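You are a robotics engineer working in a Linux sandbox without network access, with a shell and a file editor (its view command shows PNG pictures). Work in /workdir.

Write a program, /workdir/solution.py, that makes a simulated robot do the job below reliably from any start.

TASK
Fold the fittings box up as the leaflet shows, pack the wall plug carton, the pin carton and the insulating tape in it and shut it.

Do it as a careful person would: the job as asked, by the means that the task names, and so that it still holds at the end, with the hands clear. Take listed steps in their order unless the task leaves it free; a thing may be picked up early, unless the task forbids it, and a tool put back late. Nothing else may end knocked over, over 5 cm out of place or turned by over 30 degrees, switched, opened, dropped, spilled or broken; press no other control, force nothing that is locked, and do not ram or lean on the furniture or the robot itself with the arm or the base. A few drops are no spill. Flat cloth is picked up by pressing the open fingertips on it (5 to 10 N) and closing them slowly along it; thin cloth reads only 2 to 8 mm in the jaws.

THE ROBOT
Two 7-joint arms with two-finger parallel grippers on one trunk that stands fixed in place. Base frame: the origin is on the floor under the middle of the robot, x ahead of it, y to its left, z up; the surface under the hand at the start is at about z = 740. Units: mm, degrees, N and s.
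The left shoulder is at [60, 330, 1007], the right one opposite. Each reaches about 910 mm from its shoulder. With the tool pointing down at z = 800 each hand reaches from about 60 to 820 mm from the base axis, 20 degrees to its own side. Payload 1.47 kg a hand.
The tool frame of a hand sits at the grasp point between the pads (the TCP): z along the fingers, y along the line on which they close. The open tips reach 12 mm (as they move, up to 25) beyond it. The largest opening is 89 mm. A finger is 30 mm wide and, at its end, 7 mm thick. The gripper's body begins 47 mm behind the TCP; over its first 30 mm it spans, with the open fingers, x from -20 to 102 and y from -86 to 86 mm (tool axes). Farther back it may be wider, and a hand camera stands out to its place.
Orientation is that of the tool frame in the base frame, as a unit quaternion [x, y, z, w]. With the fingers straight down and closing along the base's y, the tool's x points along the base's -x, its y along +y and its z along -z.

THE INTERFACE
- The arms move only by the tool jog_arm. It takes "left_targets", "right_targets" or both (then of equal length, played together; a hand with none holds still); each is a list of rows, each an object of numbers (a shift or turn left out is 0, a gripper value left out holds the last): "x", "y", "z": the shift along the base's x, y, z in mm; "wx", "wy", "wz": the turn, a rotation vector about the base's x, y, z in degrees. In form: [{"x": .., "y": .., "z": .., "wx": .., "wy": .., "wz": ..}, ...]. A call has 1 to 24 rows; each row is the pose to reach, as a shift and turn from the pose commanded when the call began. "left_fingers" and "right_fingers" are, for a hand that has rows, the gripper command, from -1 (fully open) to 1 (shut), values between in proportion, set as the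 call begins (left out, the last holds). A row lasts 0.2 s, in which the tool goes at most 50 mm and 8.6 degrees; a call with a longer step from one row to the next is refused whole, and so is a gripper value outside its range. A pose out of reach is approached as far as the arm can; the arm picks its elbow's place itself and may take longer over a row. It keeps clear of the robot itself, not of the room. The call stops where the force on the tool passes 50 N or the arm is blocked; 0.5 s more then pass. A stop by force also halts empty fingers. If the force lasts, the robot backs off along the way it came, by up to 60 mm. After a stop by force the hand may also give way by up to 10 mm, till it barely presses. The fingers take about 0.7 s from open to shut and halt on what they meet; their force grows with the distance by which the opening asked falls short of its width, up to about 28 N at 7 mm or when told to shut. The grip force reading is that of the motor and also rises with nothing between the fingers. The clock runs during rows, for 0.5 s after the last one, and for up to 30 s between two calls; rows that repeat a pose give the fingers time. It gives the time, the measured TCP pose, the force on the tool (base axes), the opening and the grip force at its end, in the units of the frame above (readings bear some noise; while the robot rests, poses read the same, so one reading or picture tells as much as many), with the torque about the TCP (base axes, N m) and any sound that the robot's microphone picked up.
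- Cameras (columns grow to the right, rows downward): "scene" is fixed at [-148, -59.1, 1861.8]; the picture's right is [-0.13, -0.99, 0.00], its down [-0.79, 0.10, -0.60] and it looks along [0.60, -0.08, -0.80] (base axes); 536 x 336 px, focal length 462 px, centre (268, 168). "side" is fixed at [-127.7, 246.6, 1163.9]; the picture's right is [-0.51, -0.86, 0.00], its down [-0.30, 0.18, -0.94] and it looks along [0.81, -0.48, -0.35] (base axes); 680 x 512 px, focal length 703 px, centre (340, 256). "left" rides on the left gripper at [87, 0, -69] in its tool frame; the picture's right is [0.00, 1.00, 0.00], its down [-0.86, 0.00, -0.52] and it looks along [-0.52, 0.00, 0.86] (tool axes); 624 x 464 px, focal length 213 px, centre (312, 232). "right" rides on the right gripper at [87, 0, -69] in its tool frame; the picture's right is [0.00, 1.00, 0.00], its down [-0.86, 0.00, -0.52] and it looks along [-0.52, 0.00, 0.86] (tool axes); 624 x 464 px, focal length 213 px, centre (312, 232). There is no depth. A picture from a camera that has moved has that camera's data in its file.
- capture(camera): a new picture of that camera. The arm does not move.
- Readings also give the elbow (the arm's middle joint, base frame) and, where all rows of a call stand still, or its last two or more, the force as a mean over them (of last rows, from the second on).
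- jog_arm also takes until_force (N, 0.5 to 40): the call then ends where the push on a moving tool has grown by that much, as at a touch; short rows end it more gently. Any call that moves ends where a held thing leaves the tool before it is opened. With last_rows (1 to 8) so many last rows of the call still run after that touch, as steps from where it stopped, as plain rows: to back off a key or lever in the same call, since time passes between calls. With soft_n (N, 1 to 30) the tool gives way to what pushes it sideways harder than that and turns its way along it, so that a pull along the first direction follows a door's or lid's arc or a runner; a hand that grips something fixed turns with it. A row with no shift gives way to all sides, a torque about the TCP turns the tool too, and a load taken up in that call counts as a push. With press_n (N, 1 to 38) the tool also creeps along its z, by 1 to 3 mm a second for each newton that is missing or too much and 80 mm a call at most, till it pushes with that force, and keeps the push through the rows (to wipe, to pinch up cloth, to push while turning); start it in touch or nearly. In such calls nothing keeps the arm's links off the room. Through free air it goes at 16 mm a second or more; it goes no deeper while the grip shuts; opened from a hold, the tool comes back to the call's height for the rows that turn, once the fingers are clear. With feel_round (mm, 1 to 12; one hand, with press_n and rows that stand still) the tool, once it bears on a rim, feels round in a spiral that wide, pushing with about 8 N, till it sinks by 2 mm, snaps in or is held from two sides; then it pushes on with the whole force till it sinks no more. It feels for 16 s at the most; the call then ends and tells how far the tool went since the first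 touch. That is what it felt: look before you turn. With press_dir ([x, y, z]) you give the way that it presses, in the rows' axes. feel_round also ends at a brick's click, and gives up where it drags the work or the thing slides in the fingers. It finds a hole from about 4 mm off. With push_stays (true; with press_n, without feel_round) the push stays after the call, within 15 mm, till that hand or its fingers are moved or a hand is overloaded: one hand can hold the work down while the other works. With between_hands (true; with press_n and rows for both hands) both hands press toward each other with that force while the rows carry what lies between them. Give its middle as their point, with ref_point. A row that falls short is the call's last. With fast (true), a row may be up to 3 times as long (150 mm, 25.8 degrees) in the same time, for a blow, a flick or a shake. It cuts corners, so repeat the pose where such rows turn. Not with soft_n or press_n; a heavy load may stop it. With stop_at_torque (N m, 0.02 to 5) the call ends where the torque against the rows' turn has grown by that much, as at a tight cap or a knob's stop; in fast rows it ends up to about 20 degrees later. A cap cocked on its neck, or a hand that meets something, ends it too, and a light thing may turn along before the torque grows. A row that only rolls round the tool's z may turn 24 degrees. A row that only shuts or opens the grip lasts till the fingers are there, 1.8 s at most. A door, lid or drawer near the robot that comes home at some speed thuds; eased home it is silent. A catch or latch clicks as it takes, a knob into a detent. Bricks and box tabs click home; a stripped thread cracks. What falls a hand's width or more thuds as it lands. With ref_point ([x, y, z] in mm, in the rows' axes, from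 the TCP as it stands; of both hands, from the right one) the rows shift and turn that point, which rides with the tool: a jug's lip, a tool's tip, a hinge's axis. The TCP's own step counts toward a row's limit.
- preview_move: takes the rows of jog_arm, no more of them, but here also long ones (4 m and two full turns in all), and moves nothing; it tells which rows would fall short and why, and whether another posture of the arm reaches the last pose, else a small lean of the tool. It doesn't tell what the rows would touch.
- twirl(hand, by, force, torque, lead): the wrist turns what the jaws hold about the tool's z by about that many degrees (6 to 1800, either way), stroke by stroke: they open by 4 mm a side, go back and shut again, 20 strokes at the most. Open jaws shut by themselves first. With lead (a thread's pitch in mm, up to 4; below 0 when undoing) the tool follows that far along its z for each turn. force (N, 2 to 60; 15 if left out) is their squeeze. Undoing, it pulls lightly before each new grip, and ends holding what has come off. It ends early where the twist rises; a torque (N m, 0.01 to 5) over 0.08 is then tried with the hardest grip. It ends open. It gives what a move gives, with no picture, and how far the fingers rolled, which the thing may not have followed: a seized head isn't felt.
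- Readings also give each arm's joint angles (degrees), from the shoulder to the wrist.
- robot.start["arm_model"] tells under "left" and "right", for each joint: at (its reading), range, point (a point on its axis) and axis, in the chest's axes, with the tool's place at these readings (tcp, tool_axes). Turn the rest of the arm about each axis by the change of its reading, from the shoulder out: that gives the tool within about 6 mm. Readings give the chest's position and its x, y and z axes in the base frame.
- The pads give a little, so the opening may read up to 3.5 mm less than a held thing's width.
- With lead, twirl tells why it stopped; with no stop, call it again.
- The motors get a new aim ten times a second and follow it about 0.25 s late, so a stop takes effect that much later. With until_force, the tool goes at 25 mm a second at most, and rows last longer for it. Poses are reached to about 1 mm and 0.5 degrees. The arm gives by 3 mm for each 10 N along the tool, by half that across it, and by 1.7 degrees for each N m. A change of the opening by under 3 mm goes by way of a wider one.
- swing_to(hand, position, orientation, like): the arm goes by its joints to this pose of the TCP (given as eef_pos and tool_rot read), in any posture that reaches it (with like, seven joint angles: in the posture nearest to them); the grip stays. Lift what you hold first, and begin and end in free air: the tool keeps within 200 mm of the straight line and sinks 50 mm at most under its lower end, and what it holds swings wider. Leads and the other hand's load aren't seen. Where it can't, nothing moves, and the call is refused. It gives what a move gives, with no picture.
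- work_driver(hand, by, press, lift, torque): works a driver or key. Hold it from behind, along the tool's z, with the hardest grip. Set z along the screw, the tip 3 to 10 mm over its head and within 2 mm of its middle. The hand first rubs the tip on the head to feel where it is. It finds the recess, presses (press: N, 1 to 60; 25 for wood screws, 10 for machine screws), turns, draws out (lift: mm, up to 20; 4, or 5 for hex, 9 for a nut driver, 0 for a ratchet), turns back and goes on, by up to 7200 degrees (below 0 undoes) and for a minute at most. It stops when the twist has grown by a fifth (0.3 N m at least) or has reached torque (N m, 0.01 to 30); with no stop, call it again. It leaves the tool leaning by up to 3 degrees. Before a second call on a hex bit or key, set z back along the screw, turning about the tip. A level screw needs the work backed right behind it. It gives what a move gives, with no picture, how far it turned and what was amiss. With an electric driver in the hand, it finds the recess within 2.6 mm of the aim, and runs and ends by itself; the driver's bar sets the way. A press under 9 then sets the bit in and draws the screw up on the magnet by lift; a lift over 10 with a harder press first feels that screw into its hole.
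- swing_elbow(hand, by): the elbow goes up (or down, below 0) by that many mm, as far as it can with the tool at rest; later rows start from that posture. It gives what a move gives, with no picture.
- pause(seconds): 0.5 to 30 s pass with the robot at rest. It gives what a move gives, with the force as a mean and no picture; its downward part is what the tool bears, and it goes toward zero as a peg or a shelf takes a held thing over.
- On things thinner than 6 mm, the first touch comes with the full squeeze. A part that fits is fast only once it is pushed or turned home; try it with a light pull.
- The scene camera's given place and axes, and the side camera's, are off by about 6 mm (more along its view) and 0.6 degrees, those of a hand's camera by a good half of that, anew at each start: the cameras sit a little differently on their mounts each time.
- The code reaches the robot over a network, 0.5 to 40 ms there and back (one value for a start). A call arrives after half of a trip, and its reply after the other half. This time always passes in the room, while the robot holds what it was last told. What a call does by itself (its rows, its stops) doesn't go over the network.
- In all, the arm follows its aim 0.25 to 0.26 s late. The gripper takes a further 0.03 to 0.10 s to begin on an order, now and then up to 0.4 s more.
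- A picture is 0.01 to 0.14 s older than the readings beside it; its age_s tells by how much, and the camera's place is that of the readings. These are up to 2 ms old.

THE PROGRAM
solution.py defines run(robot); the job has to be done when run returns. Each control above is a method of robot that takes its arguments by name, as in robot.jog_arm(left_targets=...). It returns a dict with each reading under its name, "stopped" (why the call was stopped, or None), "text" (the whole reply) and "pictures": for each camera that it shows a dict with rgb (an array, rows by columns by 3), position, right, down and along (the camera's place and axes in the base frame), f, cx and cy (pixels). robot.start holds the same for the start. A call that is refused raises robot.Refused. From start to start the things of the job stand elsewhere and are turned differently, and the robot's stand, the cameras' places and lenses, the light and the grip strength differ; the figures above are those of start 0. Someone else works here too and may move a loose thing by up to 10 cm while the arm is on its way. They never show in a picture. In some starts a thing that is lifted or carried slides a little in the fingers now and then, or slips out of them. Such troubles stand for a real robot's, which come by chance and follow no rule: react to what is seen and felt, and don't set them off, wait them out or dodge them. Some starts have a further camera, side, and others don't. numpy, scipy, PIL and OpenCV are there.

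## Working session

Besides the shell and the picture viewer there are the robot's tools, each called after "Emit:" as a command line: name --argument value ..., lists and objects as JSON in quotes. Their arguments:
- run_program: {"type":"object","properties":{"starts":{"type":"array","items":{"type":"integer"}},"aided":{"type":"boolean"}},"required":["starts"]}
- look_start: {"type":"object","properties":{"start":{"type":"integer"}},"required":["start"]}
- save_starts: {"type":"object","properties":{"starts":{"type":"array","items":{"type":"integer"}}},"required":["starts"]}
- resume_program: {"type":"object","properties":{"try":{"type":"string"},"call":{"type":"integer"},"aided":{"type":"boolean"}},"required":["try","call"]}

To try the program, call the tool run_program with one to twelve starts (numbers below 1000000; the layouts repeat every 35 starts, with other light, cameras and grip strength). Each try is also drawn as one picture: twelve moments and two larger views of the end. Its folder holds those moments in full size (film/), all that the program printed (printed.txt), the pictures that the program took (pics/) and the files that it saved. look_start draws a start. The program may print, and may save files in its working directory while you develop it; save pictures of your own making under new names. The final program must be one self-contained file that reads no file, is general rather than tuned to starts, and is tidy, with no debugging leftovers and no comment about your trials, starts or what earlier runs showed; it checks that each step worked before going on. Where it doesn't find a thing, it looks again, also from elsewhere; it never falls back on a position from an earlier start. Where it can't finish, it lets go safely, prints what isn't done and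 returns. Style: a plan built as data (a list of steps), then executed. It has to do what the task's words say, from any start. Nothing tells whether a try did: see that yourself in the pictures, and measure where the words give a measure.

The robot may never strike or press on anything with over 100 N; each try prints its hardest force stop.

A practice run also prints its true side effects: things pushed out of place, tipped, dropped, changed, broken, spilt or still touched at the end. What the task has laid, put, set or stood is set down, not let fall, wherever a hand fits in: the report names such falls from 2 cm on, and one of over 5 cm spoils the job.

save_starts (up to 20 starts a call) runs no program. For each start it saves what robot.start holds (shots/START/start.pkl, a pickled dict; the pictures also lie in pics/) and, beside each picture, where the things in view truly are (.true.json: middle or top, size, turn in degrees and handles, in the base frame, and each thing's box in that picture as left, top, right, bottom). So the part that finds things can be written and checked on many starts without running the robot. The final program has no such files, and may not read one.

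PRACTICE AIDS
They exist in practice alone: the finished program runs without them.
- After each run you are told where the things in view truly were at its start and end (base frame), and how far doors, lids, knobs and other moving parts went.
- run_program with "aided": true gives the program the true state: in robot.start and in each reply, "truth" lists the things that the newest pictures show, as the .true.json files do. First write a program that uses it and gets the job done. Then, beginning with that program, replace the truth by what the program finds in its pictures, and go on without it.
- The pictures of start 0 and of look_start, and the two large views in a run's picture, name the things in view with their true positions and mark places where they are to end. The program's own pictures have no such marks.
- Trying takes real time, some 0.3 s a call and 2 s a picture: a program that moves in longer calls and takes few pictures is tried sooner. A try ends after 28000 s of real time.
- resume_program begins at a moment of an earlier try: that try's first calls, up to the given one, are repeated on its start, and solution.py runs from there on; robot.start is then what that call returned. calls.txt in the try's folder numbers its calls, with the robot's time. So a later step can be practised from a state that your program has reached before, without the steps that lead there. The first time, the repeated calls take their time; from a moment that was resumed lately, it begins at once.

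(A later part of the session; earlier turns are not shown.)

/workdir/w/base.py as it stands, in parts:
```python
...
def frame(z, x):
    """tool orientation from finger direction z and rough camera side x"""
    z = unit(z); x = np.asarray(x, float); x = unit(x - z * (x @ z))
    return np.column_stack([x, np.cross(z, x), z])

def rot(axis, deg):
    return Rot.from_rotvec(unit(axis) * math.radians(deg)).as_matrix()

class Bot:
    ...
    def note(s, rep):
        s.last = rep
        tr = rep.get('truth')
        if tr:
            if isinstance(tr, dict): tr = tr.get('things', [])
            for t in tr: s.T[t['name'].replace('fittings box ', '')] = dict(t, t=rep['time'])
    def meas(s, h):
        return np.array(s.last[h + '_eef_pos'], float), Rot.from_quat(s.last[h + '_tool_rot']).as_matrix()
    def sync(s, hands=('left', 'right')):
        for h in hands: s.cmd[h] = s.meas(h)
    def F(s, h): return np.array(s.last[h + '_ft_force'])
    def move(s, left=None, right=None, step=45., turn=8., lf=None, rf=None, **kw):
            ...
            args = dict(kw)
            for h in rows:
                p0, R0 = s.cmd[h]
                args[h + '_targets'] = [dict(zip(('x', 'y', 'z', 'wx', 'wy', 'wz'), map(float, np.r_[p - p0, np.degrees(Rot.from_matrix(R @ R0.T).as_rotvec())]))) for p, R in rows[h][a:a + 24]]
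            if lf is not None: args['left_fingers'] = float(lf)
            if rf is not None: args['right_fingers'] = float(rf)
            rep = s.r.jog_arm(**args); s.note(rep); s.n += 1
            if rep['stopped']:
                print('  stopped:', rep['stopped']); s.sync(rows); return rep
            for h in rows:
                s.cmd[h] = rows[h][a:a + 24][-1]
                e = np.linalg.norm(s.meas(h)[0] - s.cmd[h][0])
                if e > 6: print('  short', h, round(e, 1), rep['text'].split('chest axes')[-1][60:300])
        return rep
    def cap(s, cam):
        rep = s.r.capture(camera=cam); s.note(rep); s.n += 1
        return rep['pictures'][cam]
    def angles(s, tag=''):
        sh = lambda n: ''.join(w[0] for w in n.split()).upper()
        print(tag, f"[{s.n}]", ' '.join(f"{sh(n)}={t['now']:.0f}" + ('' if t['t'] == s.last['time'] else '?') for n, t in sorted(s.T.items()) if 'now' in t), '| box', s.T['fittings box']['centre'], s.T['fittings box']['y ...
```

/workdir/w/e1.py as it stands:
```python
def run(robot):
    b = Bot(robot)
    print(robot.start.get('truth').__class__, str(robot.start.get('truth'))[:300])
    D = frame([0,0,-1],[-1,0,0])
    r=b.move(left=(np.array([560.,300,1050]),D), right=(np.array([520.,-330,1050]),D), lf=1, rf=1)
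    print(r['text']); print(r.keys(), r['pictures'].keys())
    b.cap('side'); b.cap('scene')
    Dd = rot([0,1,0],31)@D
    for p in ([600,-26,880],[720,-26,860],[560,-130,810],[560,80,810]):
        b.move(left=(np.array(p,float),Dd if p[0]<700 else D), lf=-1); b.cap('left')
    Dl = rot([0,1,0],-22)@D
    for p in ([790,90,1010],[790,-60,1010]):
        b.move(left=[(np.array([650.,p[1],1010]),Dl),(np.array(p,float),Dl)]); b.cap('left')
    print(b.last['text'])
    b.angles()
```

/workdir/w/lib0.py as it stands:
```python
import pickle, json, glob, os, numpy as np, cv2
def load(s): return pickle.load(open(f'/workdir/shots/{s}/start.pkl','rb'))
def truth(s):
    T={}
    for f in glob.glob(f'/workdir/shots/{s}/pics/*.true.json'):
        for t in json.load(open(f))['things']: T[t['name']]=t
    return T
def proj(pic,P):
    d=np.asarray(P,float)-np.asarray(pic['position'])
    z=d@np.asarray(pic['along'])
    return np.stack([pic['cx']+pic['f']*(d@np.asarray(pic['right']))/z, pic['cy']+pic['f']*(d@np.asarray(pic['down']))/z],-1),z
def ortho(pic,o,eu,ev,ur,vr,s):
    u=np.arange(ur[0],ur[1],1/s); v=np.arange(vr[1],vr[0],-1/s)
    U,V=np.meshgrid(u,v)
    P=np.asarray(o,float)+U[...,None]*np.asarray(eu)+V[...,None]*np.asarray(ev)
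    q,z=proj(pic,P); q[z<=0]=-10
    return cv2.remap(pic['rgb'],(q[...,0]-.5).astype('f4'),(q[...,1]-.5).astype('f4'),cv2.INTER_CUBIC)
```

Emit:
run_program --starts '[21]' --aided true

```text
start 21: the program crashed; ended at 3 s after 2 calls; force stops 0; side effects: none; picture: runs/003_start21/film.png
truly, at the start (base frame, mm): fittings box middle [596.0, -26.0, 741.0], turned -90.0 degrees; wall plug carton middle [745.0, 224.0, 749.0], turned 44.0 degrees; fittings box inside top [600.0, -26.0, 742.0], turned -90.0 degrees; pin carton middle [730.0, -273.0, 748.0], turned -117.0 degrees; insulating tape middle [637.0, 209.0, 748.0], turned 174.0 degrees; fittings box right front ear middle [523.0, -125.0, 741.0], turned to -0.0 degrees (shut 90.0, open 0.0); fittings box front wall middle [521.0, -26.0, 741.0], turned to 0.0 degrees (shut 90.0, open 0.0); fittings box right wall top middle [595.0, -161.0, 741.0], turned to -0.0 degrees (shut 90.0, open 0.0); fittings box right outer wall middle [595.0, -133.0, 741.0], turned to -0.0 degrees (shut 90.0, open 0.0); fittings box right inner wall middle [595.0, -189.0, 741.0], turned to -0.0 degrees (shut 90.0, open 0.0); fittings box right back ear middle [668.0, -126.0, 741.0], turned to 0.0 degrees (shut 90.0, open 0.0); fittings box left front ear middle [523.0, 73.0, 741.0], turned to -0.0 degrees (shut 90.0, open 0.0); wide washer middle [560.0, -403.0, 759.0], turned 0.0 degrees; fittings box back wall middle [670.0, -26.0, 741.0], turned to -0.0 degrees (shut 90.0, open 0.0); fittings box left outer wall middle [596.0, 81.0, 741.0], turned to -0.0 degrees (shut 90.0, open 0.0); fittings box left inner wall middle [596.0, 137.0, 741.0], turned to -0.0 degrees (shut 90.0, open 0.0)
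truly, at the end (base frame, mm): fittings box middle [596.0, -26.0, 741.0], turned -90.0 degrees; wall plug carton middle [745.0, 224.0, 749.0], turned 44.0 degrees; fittings box inside top [600.0, -26.0, 742.0], turned -90.0 degrees; pin carton middle [730.0, -273.0, 748.0], turned -117.0 degrees; insulating tape middle [637.0, 209.0, 748.0], turned 174.0 degrees; wide washer middle [560.0, -403.0, 759.0], turned 0.0 degrees; wide washer middle [560.0, -458.0, 759.0], turned 0.0 degrees; washer holder middle [560.0, -485.0, 751.0], turned -90.0 degrees; wide washer middle [560.0, -513.0, 759.0], turned 0.0 degrees; fittings box right inner wall middle [595.0, -189.0, 741.0], turned to -0.0 degrees (shut 90.0, open 0.0); fittings box left inner wall middle [596.0, 137.0, 741.0], turned to -0.0 degrees (shut 90.0, open 0.0); shelf bracket middle [699.0, -395.0, 780.0], turned -86.0 degrees; fittings box right wall top middle [595.0, -161.0, 741.0], turned to -0.0 degrees (shut 90.0, open 0.0); fittings box left wall top middle [596.0, 109.0, 741.0], turned to -0.0 degrees (shut 90.0, open 0.0); fittings box right front ear middle [523.0, -125.0, 741.0], turned to -0.0 degrees (shut 90.0, open 0.0); fittings box right outer wall middle [595.0, -133.0, 741.0], turned to -0.0 degrees (shut 90.0, open 0.0)
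truly, parts that move: fittings box right front ear turns from 90 (shut) to 0 (open) degrees: -0 at the start, -0 to -0 on the way, -0 at the end; fittings box front wall turns from 90 (shut) to 0 (open) degrees: 0 at the start, 0 to 0 on the way, 0 at the end; fittings box right wall top turns from 90 (shut) to 0 (open) degrees: -0 at the start, -0 to -0 on the way, -0 at the end; fittings box right outer wall turns from 90 (shut) to 0 (open) degrees: -0 at the start, -0 to -0 on the way, -0 at the end; fittings box right inner wall turns from 90 (shut) to 0 (open) degrees: -0 at the start, -0 to -0 on the way, -0 at the end; fittings box right back ear turns from 90 (shut) to 0 (open) degrees: 0 at the start, 0 to 0 on the way, 0 at the end; fittings box left front ear turns from 90 (shut) to 0 (open) degrees: -0 at the start, -0 to -0 on the way, -0 at the end; fittings box back wall turns from 90 (shut) to 0 (open) degrees: -0 at the start, -0 to -0 on the way, -0 at the end
<class 'list'> [{'name': 'fittings box', 'centre': [596.0, -26.0, 741.0], 'size': [161.0, 97.0, 2.0], 'yaw': -90.0, 'tilt': 0, 'foot_top_z': [740.0, 742.0]}, {'name': 'wall plug carton', 'centre': [745.0, 224.0, 749.0], 'size': [70.0, 44.0, 18.0], 'yaw': 44.0, 'tilt': 0, 'foot_top_z': [740.0, 758.0]}, {'name': 'fi
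time: 3.2
left_eef_pos: [558.9, 300.4, 1048.7]
left_tool_rot: [0.0, 1.0, -0.002, -0.001]
left_ft_force: [0.4, 0.4, -0.4]
left_ft_torque: [0.03, 0.0, 0.01]
left_gripper_width: 0.0
left_gripper_force: 19.4
left_joint angles: [114.3, -47.2, -78.5, 95.3, -46.0, 94.7, -144.0]
left_elbow: [194.3, 498.0, 1211.4]
right_eef_pos: [521.3, -330.3, 1051.2]
right_tool_rot: [-0.001, 1.0, 0.0, 0.001]
right_ft_force: [-0.3, -0.7, 1.1]
right_ft_torque: [0.04, 0.01, -0.02]
right_gripper_width: 0.0
right_gripper_force: 22.5
right_joint angles: [85.3, -19.8, -74.3, 106.5, -19.4, 79.5, -164.5]
right_elbow: [101.7, -418.0, 1286.2]
left joints allow a turn about the tool's z of: [40.0, -350.0]
right joints allow a turn about the tool's z of: [350.0, -40.0]
chest position: [0.1, -0.1, 1007.0]
chest axes: [[1.0, 0.0, 0.0], [0.0, 1.0, 0.0], [0.0, 0.0, 1.0]]
dict_keys(['stopped', 'text', 'time', 'left_eef_pos', 'left_tool_rot', 'left_ft_force', 'left_ft_torque', 'left_gripper_width', 'left_gripper_force', 'left_joint angles', 'left_elbow', 'right_eef_pos', 'right_tool_rot', 'right_ft_force', 'right_ft_torque', 'right_gripper_width', 'right_gripper_force', 'right_joint angles', 'right_elbow', "left joints allow a turn about the tool's z of", "right joints allow a turn about the tool's z of", 'chest position', 'chest axes', 'truth', 'pictures']) dict_keys([])
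Traceback (most recent call last):
  File "solution.py", line 82, in run
    b.cap('side'); b.cap('scene')
    ~~~~~^^^^^^^^
  File "solution.py", line 71, in cap
    rep = s.r.capture(camera=cam); s.note(rep); s.n += 1
                                   ~~~~~~^^^^^
  File "solution.py", line 30, in note
    for t in tr: s.T[t['name'].replace('fittings box ', '')] = dict(t, t=rep['time'])
                                                                         ~~~^^^^^^^^
KeyError: 'time'
```

```bash
cd /workdir; python3 - <<'E'
s=open('w/base.py').read()
s=s.replace("""        s.last = rep
        tr =""","""        if 'time' in rep: s.last = rep
        tr =""").replace("dict(t, t=rep['time'])","dict(t, t=s.last['time'])")
open('w/base.py','w').write(s)
s=open('w/e1.py').read()
s=s.replace("    print(robot.start.get('truth').__class__, str(robot.start.get('truth'))[:300])\n","").replace("    print(r['text']); print(r.keys(), r['pictures'].keys())\n","").replace("    print(b.last['text'])\n","")
open('w/e1.py','w').write(s)
E
cat w/base.py w/e1.py > solution.py
```

```text
(no output)
```

Emit:
run_program --starts '[21]' --aided true

```text
start 21: the program ran to its end; ended at 15 s after 15 calls; force stops 0; side effects: none; picture: runs/004_start21/film.png
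truly, at the start (base frame, mm): fittings box middle [596.0, -26.0, 741.0], turned -90.0 degrees; wall plug carton middle [745.0, 224.0, 749.0], turned 44.0 degrees; fittings box inside top [600.0, -26.0, 742.0], turned -90.0 degrees; pin carton middle [730.0, -273.0, 748.0], turned -117.0 degrees; insulating tape middle [637.0, 209.0, 748.0], turned 174.0 degrees; fittings box right front ear middle [523.0, -125.0, 741.0], turned to -0.0 degrees (shut 90.0, open 0.0); fittings box front wall middle [521.0, -26.0, 741.0], turned to 0.0 degrees (shut 90.0, open 0.0); fittings box right wall top middle [595.0, -161.0, 741.0], turned to -0.0 degrees (shut 90.0, open 0.0); fittings box right outer wall middle [595.0, -133.0, 741.0], turned to -0.0 degrees (shut 90.0, open 0.0); fittings box right inner wall middle [595.0, -189.0, 741.0], turned to -0.0 degrees (shut 90.0, open 0.0); fittings box right back ear middle [668.0, -126.0, 741.0], turned to 0.0 degrees (shut 90.0, open 0.0); fittings box left front ear middle [523.0, 73.0, 741.0], turned to -0.0 degrees (shut 90.0, open 0.0); wide washer middle [560.0, -403.0, 759.0], turned 0.0 degrees; fittings box back wall middle [670.0, -26.0, 741.0], turned to -0.0 degrees (shut 90.0, open 0.0); fittings box left outer wall middle [596.0, 81.0, 741.0], turned to -0.0 degrees (shut 90.0, open 0.0); fittings box left inner wall middle [596.0, 137.0, 741.0], turned to -0.0 degrees (shut 90.0, open 0.0)
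truly, at the end (base frame, mm): fittings box middle [596.0, -26.0, 741.0], turned -90.0 degrees; wall plug carton middle [745.0, 224.0, 749.0], turned 44.0 degrees; fittings box inside top [600.0, -26.0, 742.0], turned -90.0 degrees; pin carton middle [730.0, -273.0, 748.0], turned -117.0 degrees; insulating tape middle [637.0, 209.0, 748.0], turned 174.0 degrees; wide washer middle [560.0, -403.0, 759.0], turned 0.0 degrees; box leaflet middle [968.0, -23.0, 873.0], turned -90.0 degrees; wide washer middle [560.0, -458.0, 759.0], turned 0.0 degrees; washer holder middle [560.0, -485.0, 751.0], turned -90.0 degrees; wide washer middle [560.0, -513.0, 759.0], turned 0.0 degrees; fittings box right inner wall middle [595.0, -189.0, 741.0], turned to -0.0 degrees (shut 90.0, open 0.0); shelf bracket middle [699.0, -395.0, 780.0], turned -86.0 degrees; fittings box right wall top middle [595.0, -161.0, 741.0], turned to -0.0 degrees (shut 90.0, open 0.0); fittings box left lid wing middle [745.0, 65.0, 741.0], turned to 0.0 degrees (shut 90.0, open 0.0); fittings box tuck flap middle [814.0, -27.0, 741.0], turned to -0.0 degrees (shut 90.0, open 0.0); fittings box right front ear middle [523.0, -125.0, 741.0], turned to -0.0 degrees (shut 90.0, open 0.0)
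truly, parts that move: fittings box right front ear turns from 90 (shut) to 0 (open) degrees: -0 at the start, -0 to -0 on the way, -0 at the end; fittings box front wall turns from 90 (shut) to 0 (open) degrees: 0 at the start, 0 to 0 on the way, 0 at the end; fittings box right wall top turns from 90 (shut) to 0 (open) degrees: -0 at the start, -0 to -0 on the way, -0 at the end; fittings box right outer wall turns from 90 (shut) to 0 (open) degrees: -0 at the start, -0 to -0 on the way, -0 at the end; fittings box right inner wall turns from 90 (shut) to 0 (open) degrees: -0 at the start, -0 to -0 on the way, -0 at the end; fittings box right back ear turns from 90 (shut) to 0 (open) degrees: 0 at the start, 0 to 0 on the way, 0 at the end; fittings box left front ear turns from 90 (shut) to 0 (open) degrees: -0 at the start, -0 to -0 on the way, -0 at the end; fittings box back wall turns from 90 (shut) to 0 (open) degrees: -0 at the start, -0 to -0 on the way, -0 at the end
  short left 103.3 
  short left 103.3 -0.0001, 1.0]]
  short left 184.0 
  short left 180.7 
  short left 184.3 
  short left 179.8 
 [15] BW=-0? FW=0? LBE=0? LFE=-0? LIW=-0? LLW=0 LOW=-0? LWT=-0? L=-0? RBE=0? RFE=-0 RIW=-0 RLW=0? ROW=-0? RWT=-0 TF=-0 | box [596.0, -26.0, 741.0] -90.0 0 F [1.  1.1 1. ] [-0.5  0.5 -0.5]
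```

```bash
cd /workdir; ls runs/004_start21 runs/004_start21/pics runs/004_start21/film; cut -c1-260 runs/004_start21/calls.txt
```

```text
runs/004_start21:
calls.txt
film
film.png
pics
printed.txt
solution.py

runs/004_start21/film:
00_0s.png
01_0s.png
02_3s.png
03_3s.png
04_3s.png
05_10s.png
06_10s.png
07_15s.png
08_15s.png
09_15s.png
10_15s.png
11_15s.png

runs/004_start21/pics:
000_left.json
000_left.png
000_right.json
000_right.png
000_scene.json
000_scene.png
000_side.json
000_side.png
002_side.json
002_side.png
003_scene.json
003_scene.png
005_left.json
005_left.png
007_left.json
007_left.png
009_left.json
009_left.png
012_left.json
012_left.png
014_left.json
014_left.png
017_left.json
017_left.png
1 2.5 s jog_arm
2 2.5 s capture
3 2.5 s capture
4 4.8 s jog_arm
5 4.8 s capture
6 6.2 s jog_arm
7 6.2 s capture
8 7.3 s jog_arm
9 7.3 s capture
10 9.6 s jog_arm
11 9.6 s capture
12 13.1 s jog_arm
13 13.1 s capture
14 15.5 s jog_arm
15 15.5 s capture
```

View /workdir/runs/004_start21/film.png

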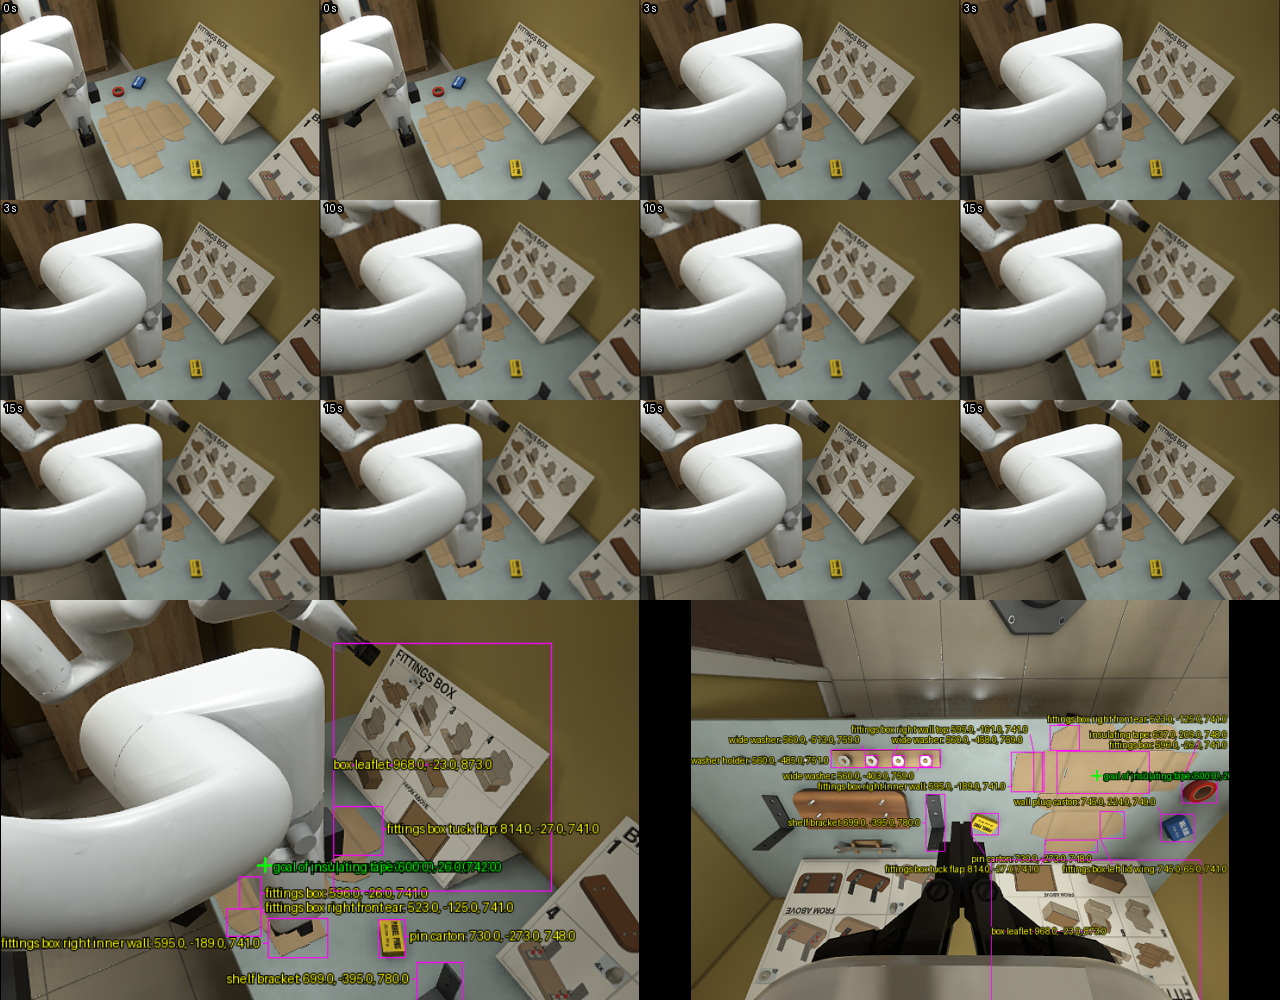

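```bash
cd /workdir; cat runs/004_start21/pics/0{05,07,09,12,14,17}_left.json | tr '}' '\n' | cut -c1-150; python3 - <<'E'
import cv2,numpy as np
ims=[cv2.imread(f'runs/004_start21/pics/{n}_left.png') for n in ('005','007','014','017')]
cv2.imwrite('w/a.png',np.vstack([np.hstack(ims[:2]),np.hstack(ims[2:])]))
E
```

```text
{"position": [534.5, 64.6, 1024.2], "right": [-0.0021, 1.0, 0.0013], "down": [0.9878, 0.0019, 0.156], "along": [0.156, 0.0016, -0.9878], "f": 213.4, "
{"position": [612.6, 64.5, 963.7], "right": [0.0024, 1.0, 0.0035], "down": [0.7716, -0.0041, 0.636], "along": [0.636, 0.0012, -0.7716], "f": 213.4, "c
{"position": [557.9, 19.4, 960.8], "right": [0.001, 1.0, -0.0018], "down": [0.8993, -0.0002, 0.4374], "along": [0.4374, -0.002, -0.8993], "f": 213.4, 
{"position": [555.8, 225.9, 962.1], "right": [0.0007, 1.0, -0.0026], "down": [0.8991, 0.0005, 0.4378], "along": [0.4378, -0.0027, -0.8991], "f": 213.4
{"position": [756.5, 240.6, 1066.2], "right": [0.002, 1.0, 0.0003], "down": [0.1921, -0.0007, 0.9814], "along": [0.9814, -0.0019, -0.1921], "f": 213.4
{"position": [745.7, 89.3, 1068.2], "right": [0.0031, 1.0, -0.0001], "down": [0.196, -0.0005, 0.9806], "along": [0.9806, -0.003, -0.196], "f": 213.4, 
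```

View /workdir/w/a.png

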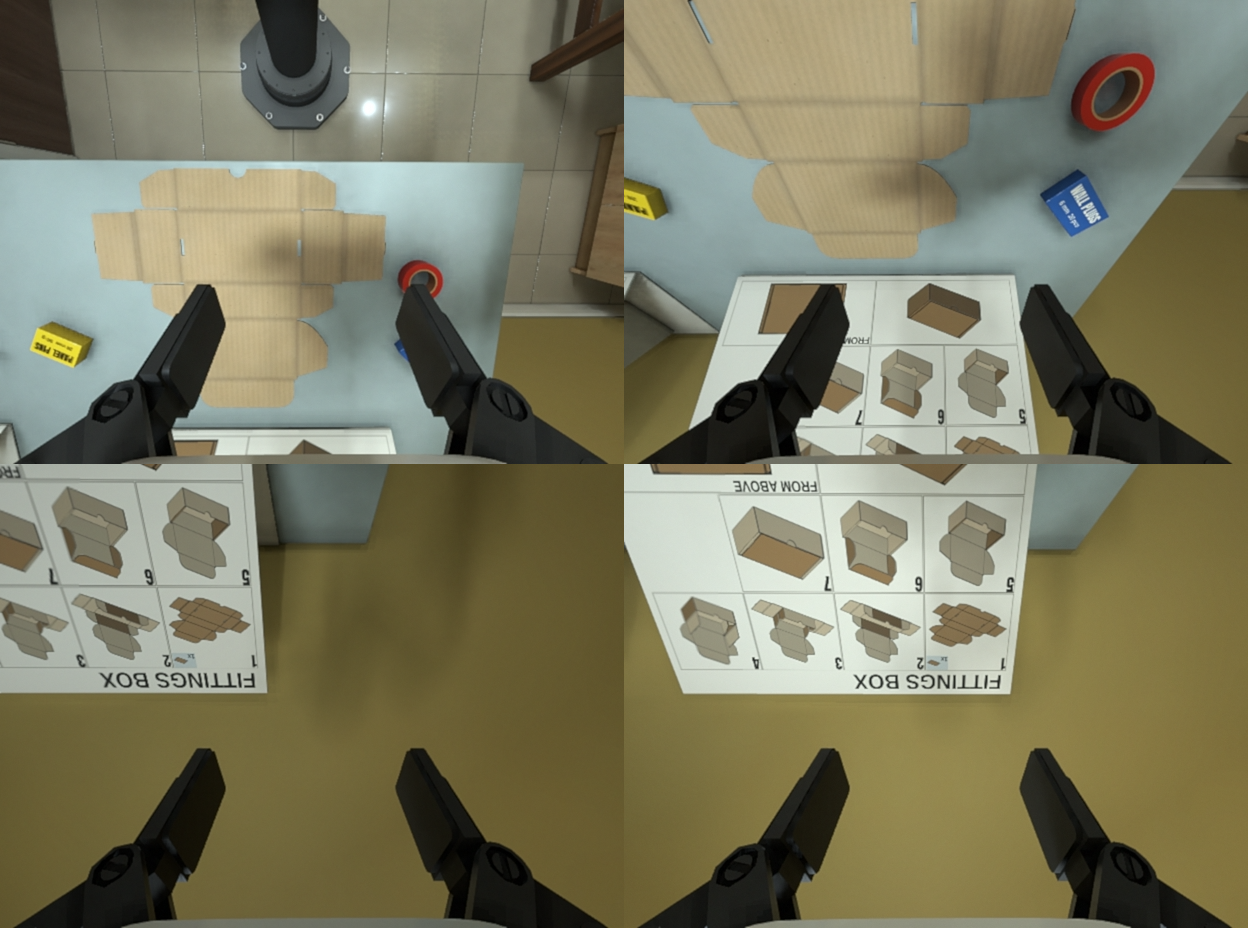

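```bash
cd /workdir; cat >> w/lib0.py <<'E'
def rpic(run,name):
    p=json.load(open(f'/workdir/runs/{run}/pics/{name}.json'))
    p={k:(np.array(v) if isinstance(v,list) else v) for k,v in p.items()}
    p['rgb']=cv2.imread(f'/workdir/runs/{run}/pics/{name}.png')[...,::-1].copy()
    return p
E
python3 - <<'E'
import sys; sys.path.insert(0,'w')
from lib0 import *
im=cv2.imread('runs/004_start21/pics/017_left.png')[20:230,20:410][::-1,::-1]
cv2.imwrite('w/a.png',cv2.resize(im,None,fx=4,fy=4,interpolation=cv2.INTER_CUBIC))
ims=[]
for n in ('005_left','009_left'):
    p=rpic('004_start21',n)
    o=ortho(p,[595.5,-26.3,742],[0,-1,0],[1,0,0],(-210,30),(-120,260),3.2)
    for u in range(-200,30,20): cv2.line(o,(int((u+210)*3.2),0),(int((u+210)*3.2),12),(255,0,0),1); cv2.putText(o,str(u),(int((u+210)*3.2)-14,24),0,0.35,(255,0,0))
    for v in range(-100,260,20): cv2.line(o,(0,int((260-v)*3.2)),(12,int((260-v)*3.2)),(255,0,0),1); cv2.putText(o,str(v),(14,int((260-v)*3.2)+4),0,0.35,(255,0,0))
    ims.append(o)
cv2.imwrite('w/b.png',np.hstack(ims)[...,::-1])
E
```

```text
(no output)
```

View /workdir/w/a.png

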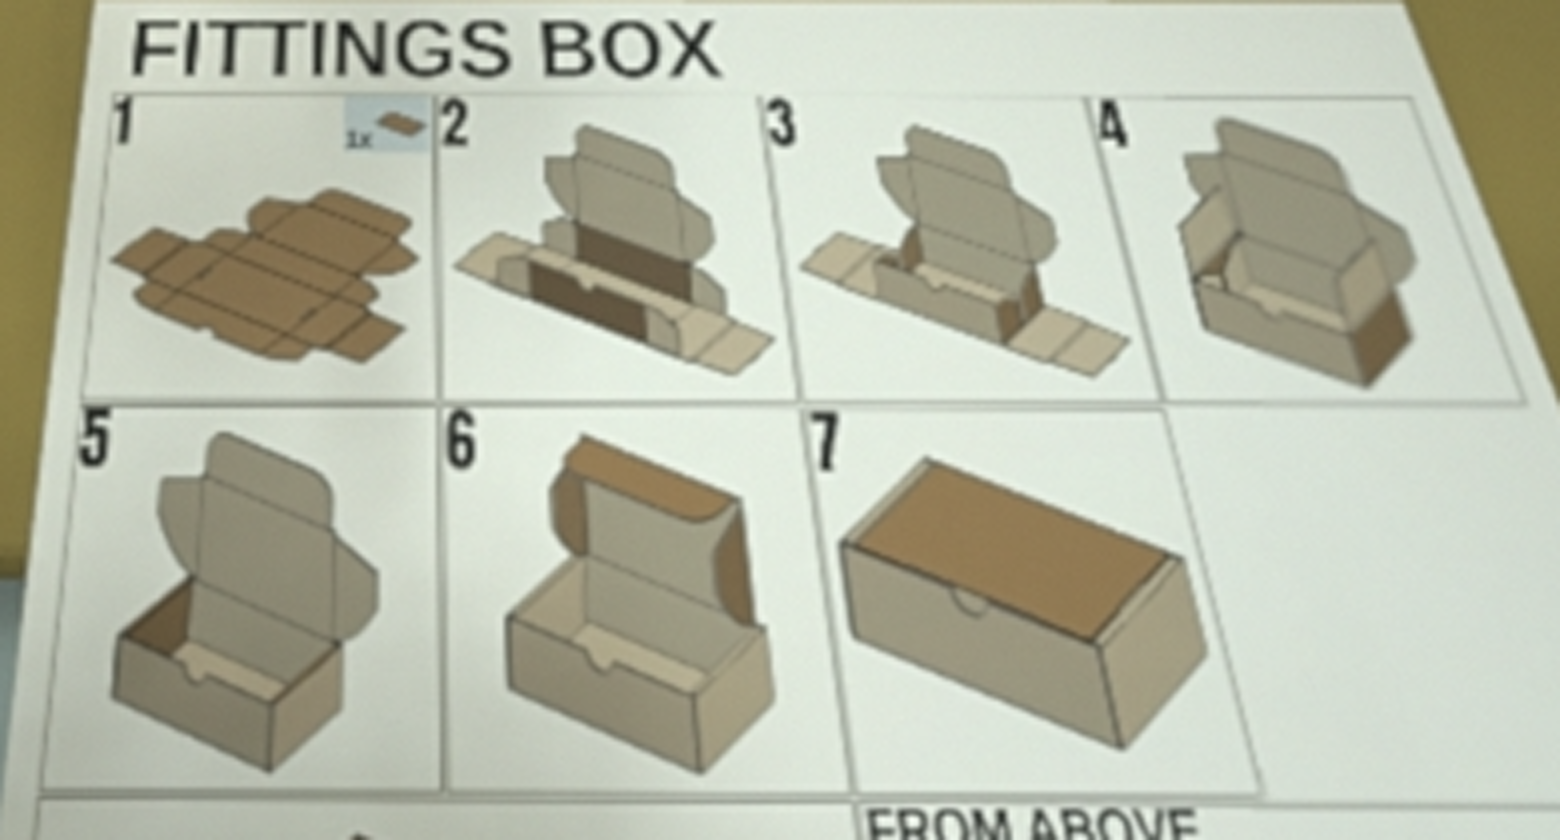

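View /workdir/w/b.png

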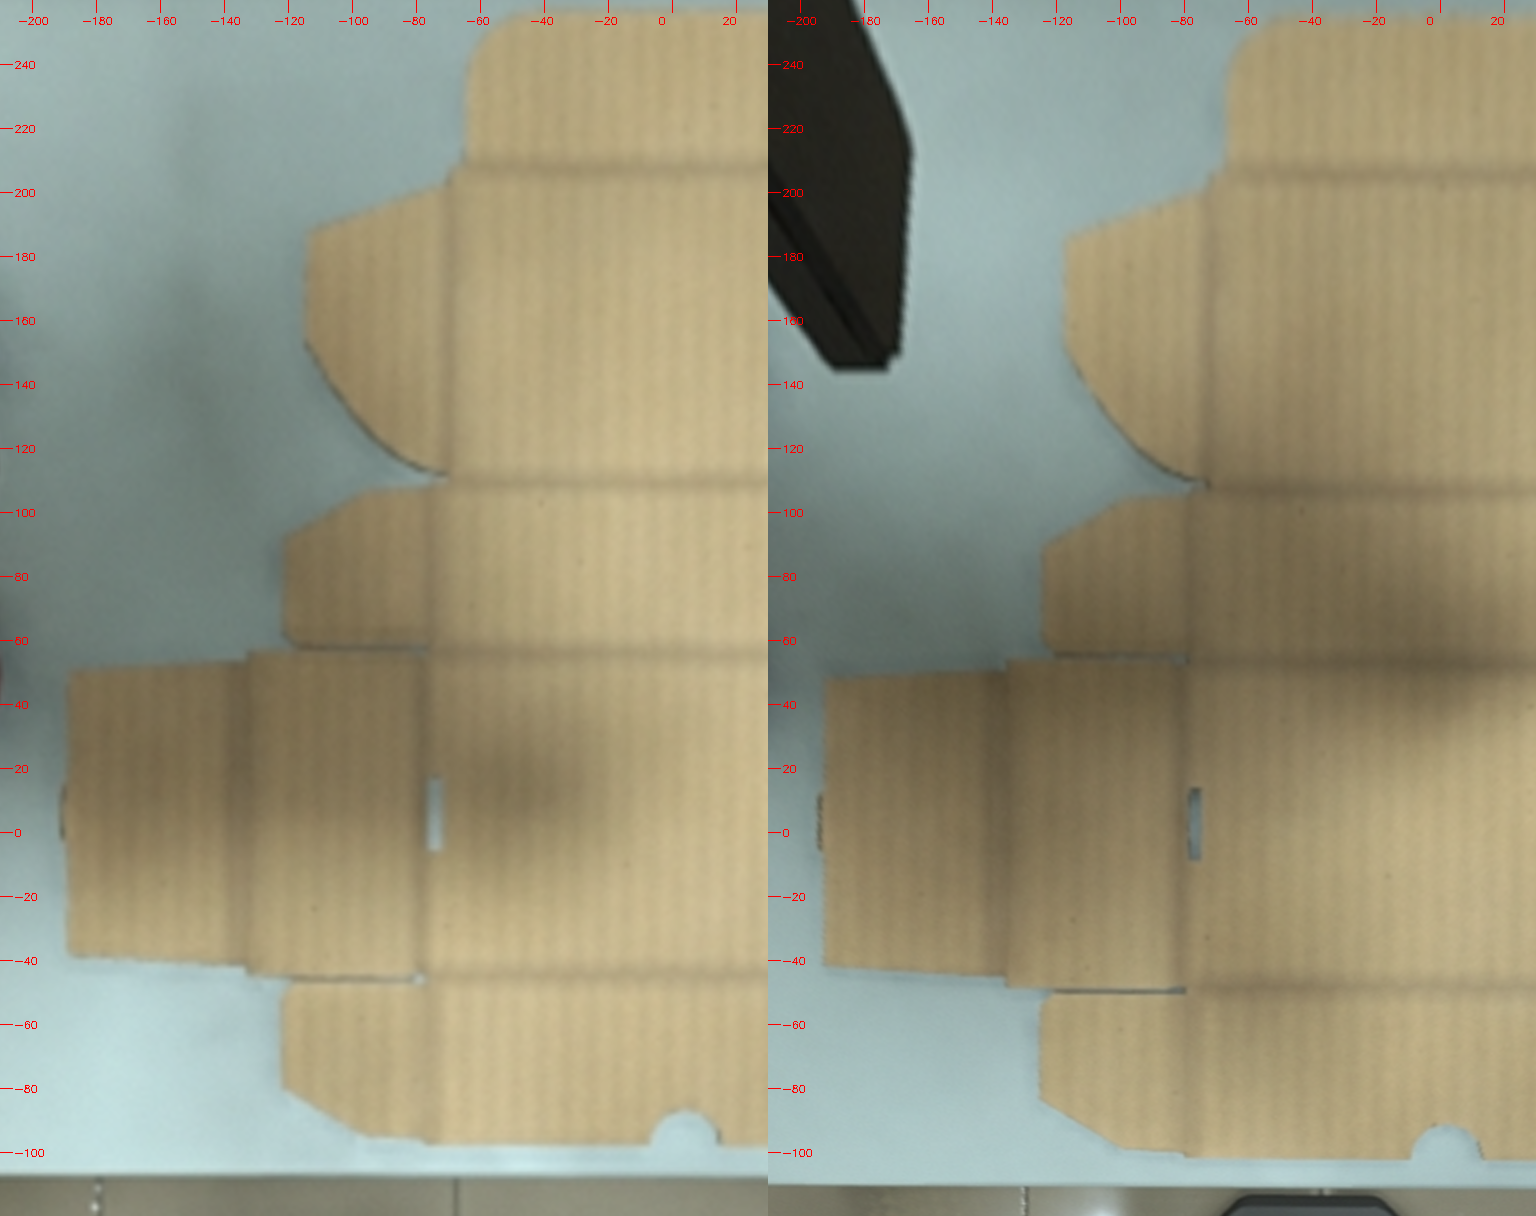

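```bash
cd /workdir; cat > w/e2.py <<'E'
def run(robot):
    b = Bot(robot)
    A=np.array
    D = frame([0,0,-1],[-1,0,0])
    c=A([595.5,-26.3,740.])
    def P(u,v,z): return c+A([v,-u,z])
    # left holds floor
    RL=rot([1,0,0],-25)@D
    b.move(left=(P(-30,0,120),RL), right=(P(205,0,120),D), lf=1, rf=1)
    b.move(left=(P(-30,0,40),RL), right=(P(205,0,40),D))
    r=b.move(right=(P(205,0,15),D),until_force=3,step=2); print(r['text'][-300:]); print(b.meas('right')[0],b.F('right'))
    zt=b.meas('right')[0][2]
    r=robot.pause(seconds=0.5); b.note(r); print(b.meas('right')[0],b.F('right'))
    b.move(right=(P(205,0,40),D))
    r=b.move(left=(P(-30,0,10),RL),until_force=12,step=2); print(b.meas('left')[0],b.F('left'))
    b.move(right=(P(205,0,zt-740+1.2),D)); print(b.meas('right')[0],b.F('right'))
    r=b.move(right=(P(185,0,zt-740+1.2),D),until_force=3,step=1); print(b.meas('right')[0],b.F('right'))
    b.cap('right'); b.cap('side'); b.angles()
    p0=b.meas('right')[0]; u0=-(p0[1]-c[1]); z0=p0[2]-740
    Rr=52
    for a in (5,10,20,30,45,60):
        t=math.radians(a)
        b.move(right=(P(u0-Rr*(1-math.cos(t))-0.3,0,z0+Rr*math.sin(t)),D),step=2)
        b.angles(str(a))
    b.cap('right'); b.cap('side'); b.angles()
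    p=b.cmd['right'][0]
    b.move(right=(p+A([0,-40,30]),D)); b.angles('rel')
    b.note(robot.pause(seconds=3)); b.cap('right'); b.angles('rel')
E
cat w/base.py w/e2.py > solution.py
```

```text
(no output)
```

Emit:
run_program --starts '[21]' --aided true

```text
start 21: the program ran to its end; ended at 31 s after 21 calls; force stops 0; side effects: fit box is still touched; picture: runs/005_start21/film.png
truly, at the start (base frame, mm): fittings box middle [596.0, -26.0, 741.0], turned -90.0 degrees; wall plug carton middle [745.0, 224.0, 749.0], turned 44.0 degrees; fittings box inside top [600.0, -26.0, 742.0], turned -90.0 degrees; pin carton middle [730.0, -273.0, 748.0], turned -117.0 degrees; insulating tape middle [637.0, 209.0, 748.0], turned 174.0 degrees; fittings box right front ear middle [523.0, -125.0, 741.0], turned to -0.0 degrees (shut 90.0, open 0.0); fittings box front wall middle [521.0, -26.0, 741.0], turned to 0.0 degrees (shut 90.0, open 0.0); fittings box right wall top middle [595.0, -161.0, 741.0], turned to -0.0 degrees (shut 90.0, open 0.0); fittings box right outer wall middle [595.0, -133.0, 741.0], turned to -0.0 degrees (shut 90.0, open 0.0); fittings box right inner wall middle [595.0, -189.0, 741.0], turned to -0.0 degrees (shut 90.0, open 0.0); fittings box right back ear middle [668.0, -126.0, 741.0], turned to 0.0 degrees (shut 90.0, open 0.0); fittings box left front ear middle [523.0, 73.0, 741.0], turned to -0.0 degrees (shut 90.0, open 0.0); wide washer middle [560.0, -403.0, 759.0], turned 0.0 degrees; fittings box back wall middle [670.0, -26.0, 741.0], turned to -0.0 degrees (shut 90.0, open 0.0); fittings box left outer wall middle [596.0, 81.0, 741.0], turned to -0.0 degrees (shut 90.0, open 0.0); fittings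 box left inner wall middle [596.0, 137.0, 741.0], turned to -0.0 degrees (shut 90.0, open 0.0)
truly, at the end (base frame, mm): fittings box middle [596.0, -26.0, 741.0], turned -90.0 degrees; wall plug carton middle [745.0, 224.0, 749.0], turned 44.0 degrees; fittings box inside top [600.0, -26.0, 742.0], turned -90.0 degrees; pin carton middle [730.0, -273.0, 748.0], turned -117.0 degrees; insulating tape middle [637.0, 209.0, 748.0], turned 174.0 degrees; fittings box left outer wall middle [596.0, 81.0, 741.0], turned to 0.0 degrees (shut 90.0, open 0.0); fittings box back wall middle [670.0, -26.0, 741.0], turned to 0.0 degrees (shut 90.0, open 0.0); fittings box front wall middle [522.0, -26.0, 741.0], turned to 0.1 degrees (shut 90.0, open 0.0); fittings box left back ear middle [669.0, 73.0, 741.0], turned to 0.0 degrees (shut 90.0, open 0.0); fittings box left front ear middle [523.0, 73.0, 741.0], turned to 0.0 degrees (shut 90.0, open 0.0); fittings box left wall top middle [596.0, 109.0, 741.0], turned to -0.0 degrees (shut 90.0, open 0.0); fittings box right inner wall middle [595.0, -189.0, 741.0], turned to -0.0 degrees (shut 90.0, open 0.0); fittings box right wall top middle [595.0, -161.0, 741.0], turned to -0.0 degrees (shut 90.0, open 0.0); fittings box left inner wall middle [596.0, 137.0, 741.0], turned to -0.0 degrees (shut 90.0, open 0.0); fittings box right outer wall middle [596.0, -133.0, 741.0], turned to 0.0 degrees (shut 90.0, open 0.0); fittings box right back ear middle [668.0, -126.0, 741.0], turned to 0.0 degrees (shut 90.0, open 0.0)
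truly, parts that move: fittings box right front ear turns from 90 (shut) to 0 (open) degrees: -0 at the start, -0 to -0 on the way, -0 at the end; fittings box front wall turns from 90 (shut) to 0 (open) degrees: 0 at the start, 0 to 0.1 on the way, 0.1 at the end; fittings box right wall top turns from 90 (shut) to 0 (open) degrees: -0 at the start, -0 to -0 on the way, -0 at the end; fittings box right outer wall turns from 90 (shut) to 0 (open) degrees: -0 at the start, -0 to -0 on the way, 0 at the end; fittings box right inner wall turns from 90 (shut) to 0 (open) degrees: -0 at the start, -0 to -0 on the way, -0 at the end; fittings box right back ear turns from 90 (shut) to 0 (open) degrees: 0 at the start, 0 to 0 on the way, 0 at the end; fittings box left front ear turns from 90 (shut) to 0 (open) degrees: -0 at the start, -0 to -0 on the way, 0 at the end; fittings box back wall turns from 90 (shut) to 0 (open) degrees: -0 at the start, -0 to -0 on the way, 0 at the end
  stopped: stopped in row 10 (right hand): the force on the tool changed by as much as was asked; the commanded pose now lies on the row's line, as far along as the tool got
about the tool's z of: [360.0, -40.0]
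chest position: [0.1, -0.1, 1007.0]
chest axes: [[1.0, 0.0, 0.0], [0.0, 1.0, 0.0], [0.0, 0.0, 1.0]]
stopped in row 10 (right hand): the force on the tool changed by as much as was asked; the commanded pose now lies on the row's line, as far along as the tool got
[ 596.8 -231.2  764.3] [-0.4  0.7  0.8]
[ 596.8 -231.2  764.3] [-0.1 -0.4  0.3]
  stopped: stopped in row 13 (left hand): the force on the tool changed by as much as was asked; the commanded pose now lies on the row's line, as far along as the tool got
[598.4   5.1 765.4] [-0.6  0.1  2. ]
[ 593.8 -230.5  766.7] [ 0.1  0.6 -0.3]
[ 594.5 -212.1  767.2] [-0.4  0.2  0.5]
 [9] BW=0 FW=0 LBE=0 LFE=0 LIW=-0? LOW=0 LWT=-0 RBE=0 RFE=0 RIW=-0 ROW=0 RWT=-0 | box [596.0, -26.0, 741.0] -90.0 0 F [-0.1 -0.9  2.9] [-0.4  0.2  0.5]
5 [10] BW=0 FW=0 LBE=0 LFE=0 LIW=-0? LOW=0 LWT=-0 RBE=0 RFE=0 RIW=-0 ROW=0 RWT=-0 | box [596.0, -26.0, 741.0] -90.0 0 F [0.  0.2 2.3] [-0.1 -0.2  0.2]
10 [11] BW=0 FW=0 LBE=0 LFE=0 LIW=-0? LOW=0 LWT=-0 RBE=0 RFE=0 RIW=-0 ROW=0 RWT=-0 | box [596.0, -26.0, 741.0] -90.0 0 F [0.1 0.  3.2] [0.4 0.5 0. ]
20 [12] BW=0 FW=0 LBE=0 LFE=0 LIW=-0? LOW=0 LWT=-0 RBE=0 RFE=0 RIW=-0 ROW=0 RWT=-0 | box [596.0, -26.0, 741.0] -90.0 0 F [-1.4  0.7  3.3] [-0.6  0.3  0.1]
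30 [13] BW=0 FW=0 LBE=0 LFE=0 LIW=-0? LOW=0 LWT=-0 RBE=0 RFE=0 RIW=-0 ROW=0 RWT=-0 | box [596.0, -26.0, 741.0] -90.0 0 F [-0.1 -0.7  3. ] [ 0.6  0.9 -0.1]
45 [14] BW=0 FW=0 LBE=0 LFE=0 LIW=-0? LOW=0 LWT=-0 RBE=0 RFE=0 RIW=-0 ROW=0 RWT=-0 | box [596.0, -26.0, 741.0] -90.0 0 F [-0.4  0.1  2.9] [-0.2 -0.3 -0.4]
60 [15] BW=0 FW=0 LBE=0 LFE=0 LIW=-0? LOW=0 LWT=-0 RBE=0 RFE=-0 RIW=-0 ROW=0 RWT=-0 | box [596.0, -26.0, 741.0] -90.0 0 F [-1.3 -0.5  3.7] [0.  0.2 0.4]
 [17] BW=0 FW=0 LBE=0 LFE=0 LIW=-0? LOW=0 LWT=-0 RBE=0 RFE=-0 RIW=-0 ROW=0 RWT=-0 | box [596.0, -26.0, 741.0] -90.0 0 F [-1.3 -0.5  3.7] [0.  0.2 0.4]
rel [18] BW=0 FW=0 LBE=0 LFE=0 LIW=-0 LOW=0 LWT=-0 RBE=0 RFE=-0? RIW=-0 ROW=0 RWT=-0 | box [596.0, -26.0, 741.0] -90.0 0 F [ 0.1 -0.2  2.9] [ 0.6  1.  -1.4]
rel [19] BW=0 FW=0 LBE=0 LFE=0 LIW=-0 LOW=0 LWT=-0 RBE=0 RFE=-0? RIW=-0 ROW=0 RWT=-0 | box [596.0, -26.0, 741.0] -90.0 0 F [-0.5  0.1  2.4] [0.  0.1 0.6]
```

```bash
cd /workdir; python3 - <<'E'
s=open('w/base.py').read()
s=s.replace("print('  stopped:', rep['stopped']); s.sync(rows); return rep","""
                if 'as much as was asked' not in rep['stopped']: print('  stopped:', rep['stopped'][:150])
                s.sync(rows); return rep""".lstrip('\n').lstrip())
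s=s.replace("""    def angles(s, tag=''):""","""    def angles(s, tag='', only=None):""").replace("if 'now' in t)","if 'now' in t and (sh(n) in only.split() if only else abs(t['now'])>0.6))")
s=s.replace("'| box', s.T['fittings box']['centre'], s.T['fittings box']['yaw'], s.T['fittings box']['tilt'],","'| box', *s.T['fittings box']['centre'], s.T['fittings box']['yaw'], s.T['fittings box']['tilt'],")
open('w/base.py','w').write(s)
E
cat > w/e2.py <<'E'
def run(robot):
    b = Bot(robot)
    A=np.array
    D = frame([0,0,-1],[-1,0,0])
    c=A([595.5,-26.3,740.])
    def P(u,v,z): return c+A([v,-u,z])
    def U(h):
        p=b.meas(h)[0]-c; return A([-p[1],p[0],p[2]])
    RL=rot([1,0,0],-25)@D
    b.move(left=(P(-30,0,120),RL), right=(P(205,0,120),D), lf=1, rf=1)
    b.move(left=(P(-30,0,30),RL), right=(P(205,0,30),D))
    for z in (25,24,23,22,21):
        b.move(left=[(P(-30,0,z-1),RL)]*3,right=[(P(205,0,z),D)]*3); print(z,U('left'),b.F('left'),U('right'),b.F('right'))
    b.move(right=[(P(205,0,23),D)]*3); print(U('right'),b.F('right'))
    r=b.move(right=(P(185,0,23),D),until_force=5,step=1); print(U('right'),b.F('right'))
    b.cap('right'); b.angles()
    u0,_,z0=U('right')
    Rr=110
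    for a in (2,4,8,12,20,30):
        t=math.radians(a)
        b.move(right=[(P(u0-Rr*(1-math.cos(t))-1.0,0,z0+Rr*math.sin(t)),D)],step=2)
        b.angles(str(a)+str(U('right')))
    b.cap('right'); b.angles()
    p=b.cmd['right'][0]
    b.move(right=(p+A([0,-40,30]),D)); b.angles('rel')
    b.note(robot.pause(seconds=3)); b.cap('right'); b.angles('rel')
E
cat w/base.py w/e2.py > solution.py
```

```text
(no output)
```

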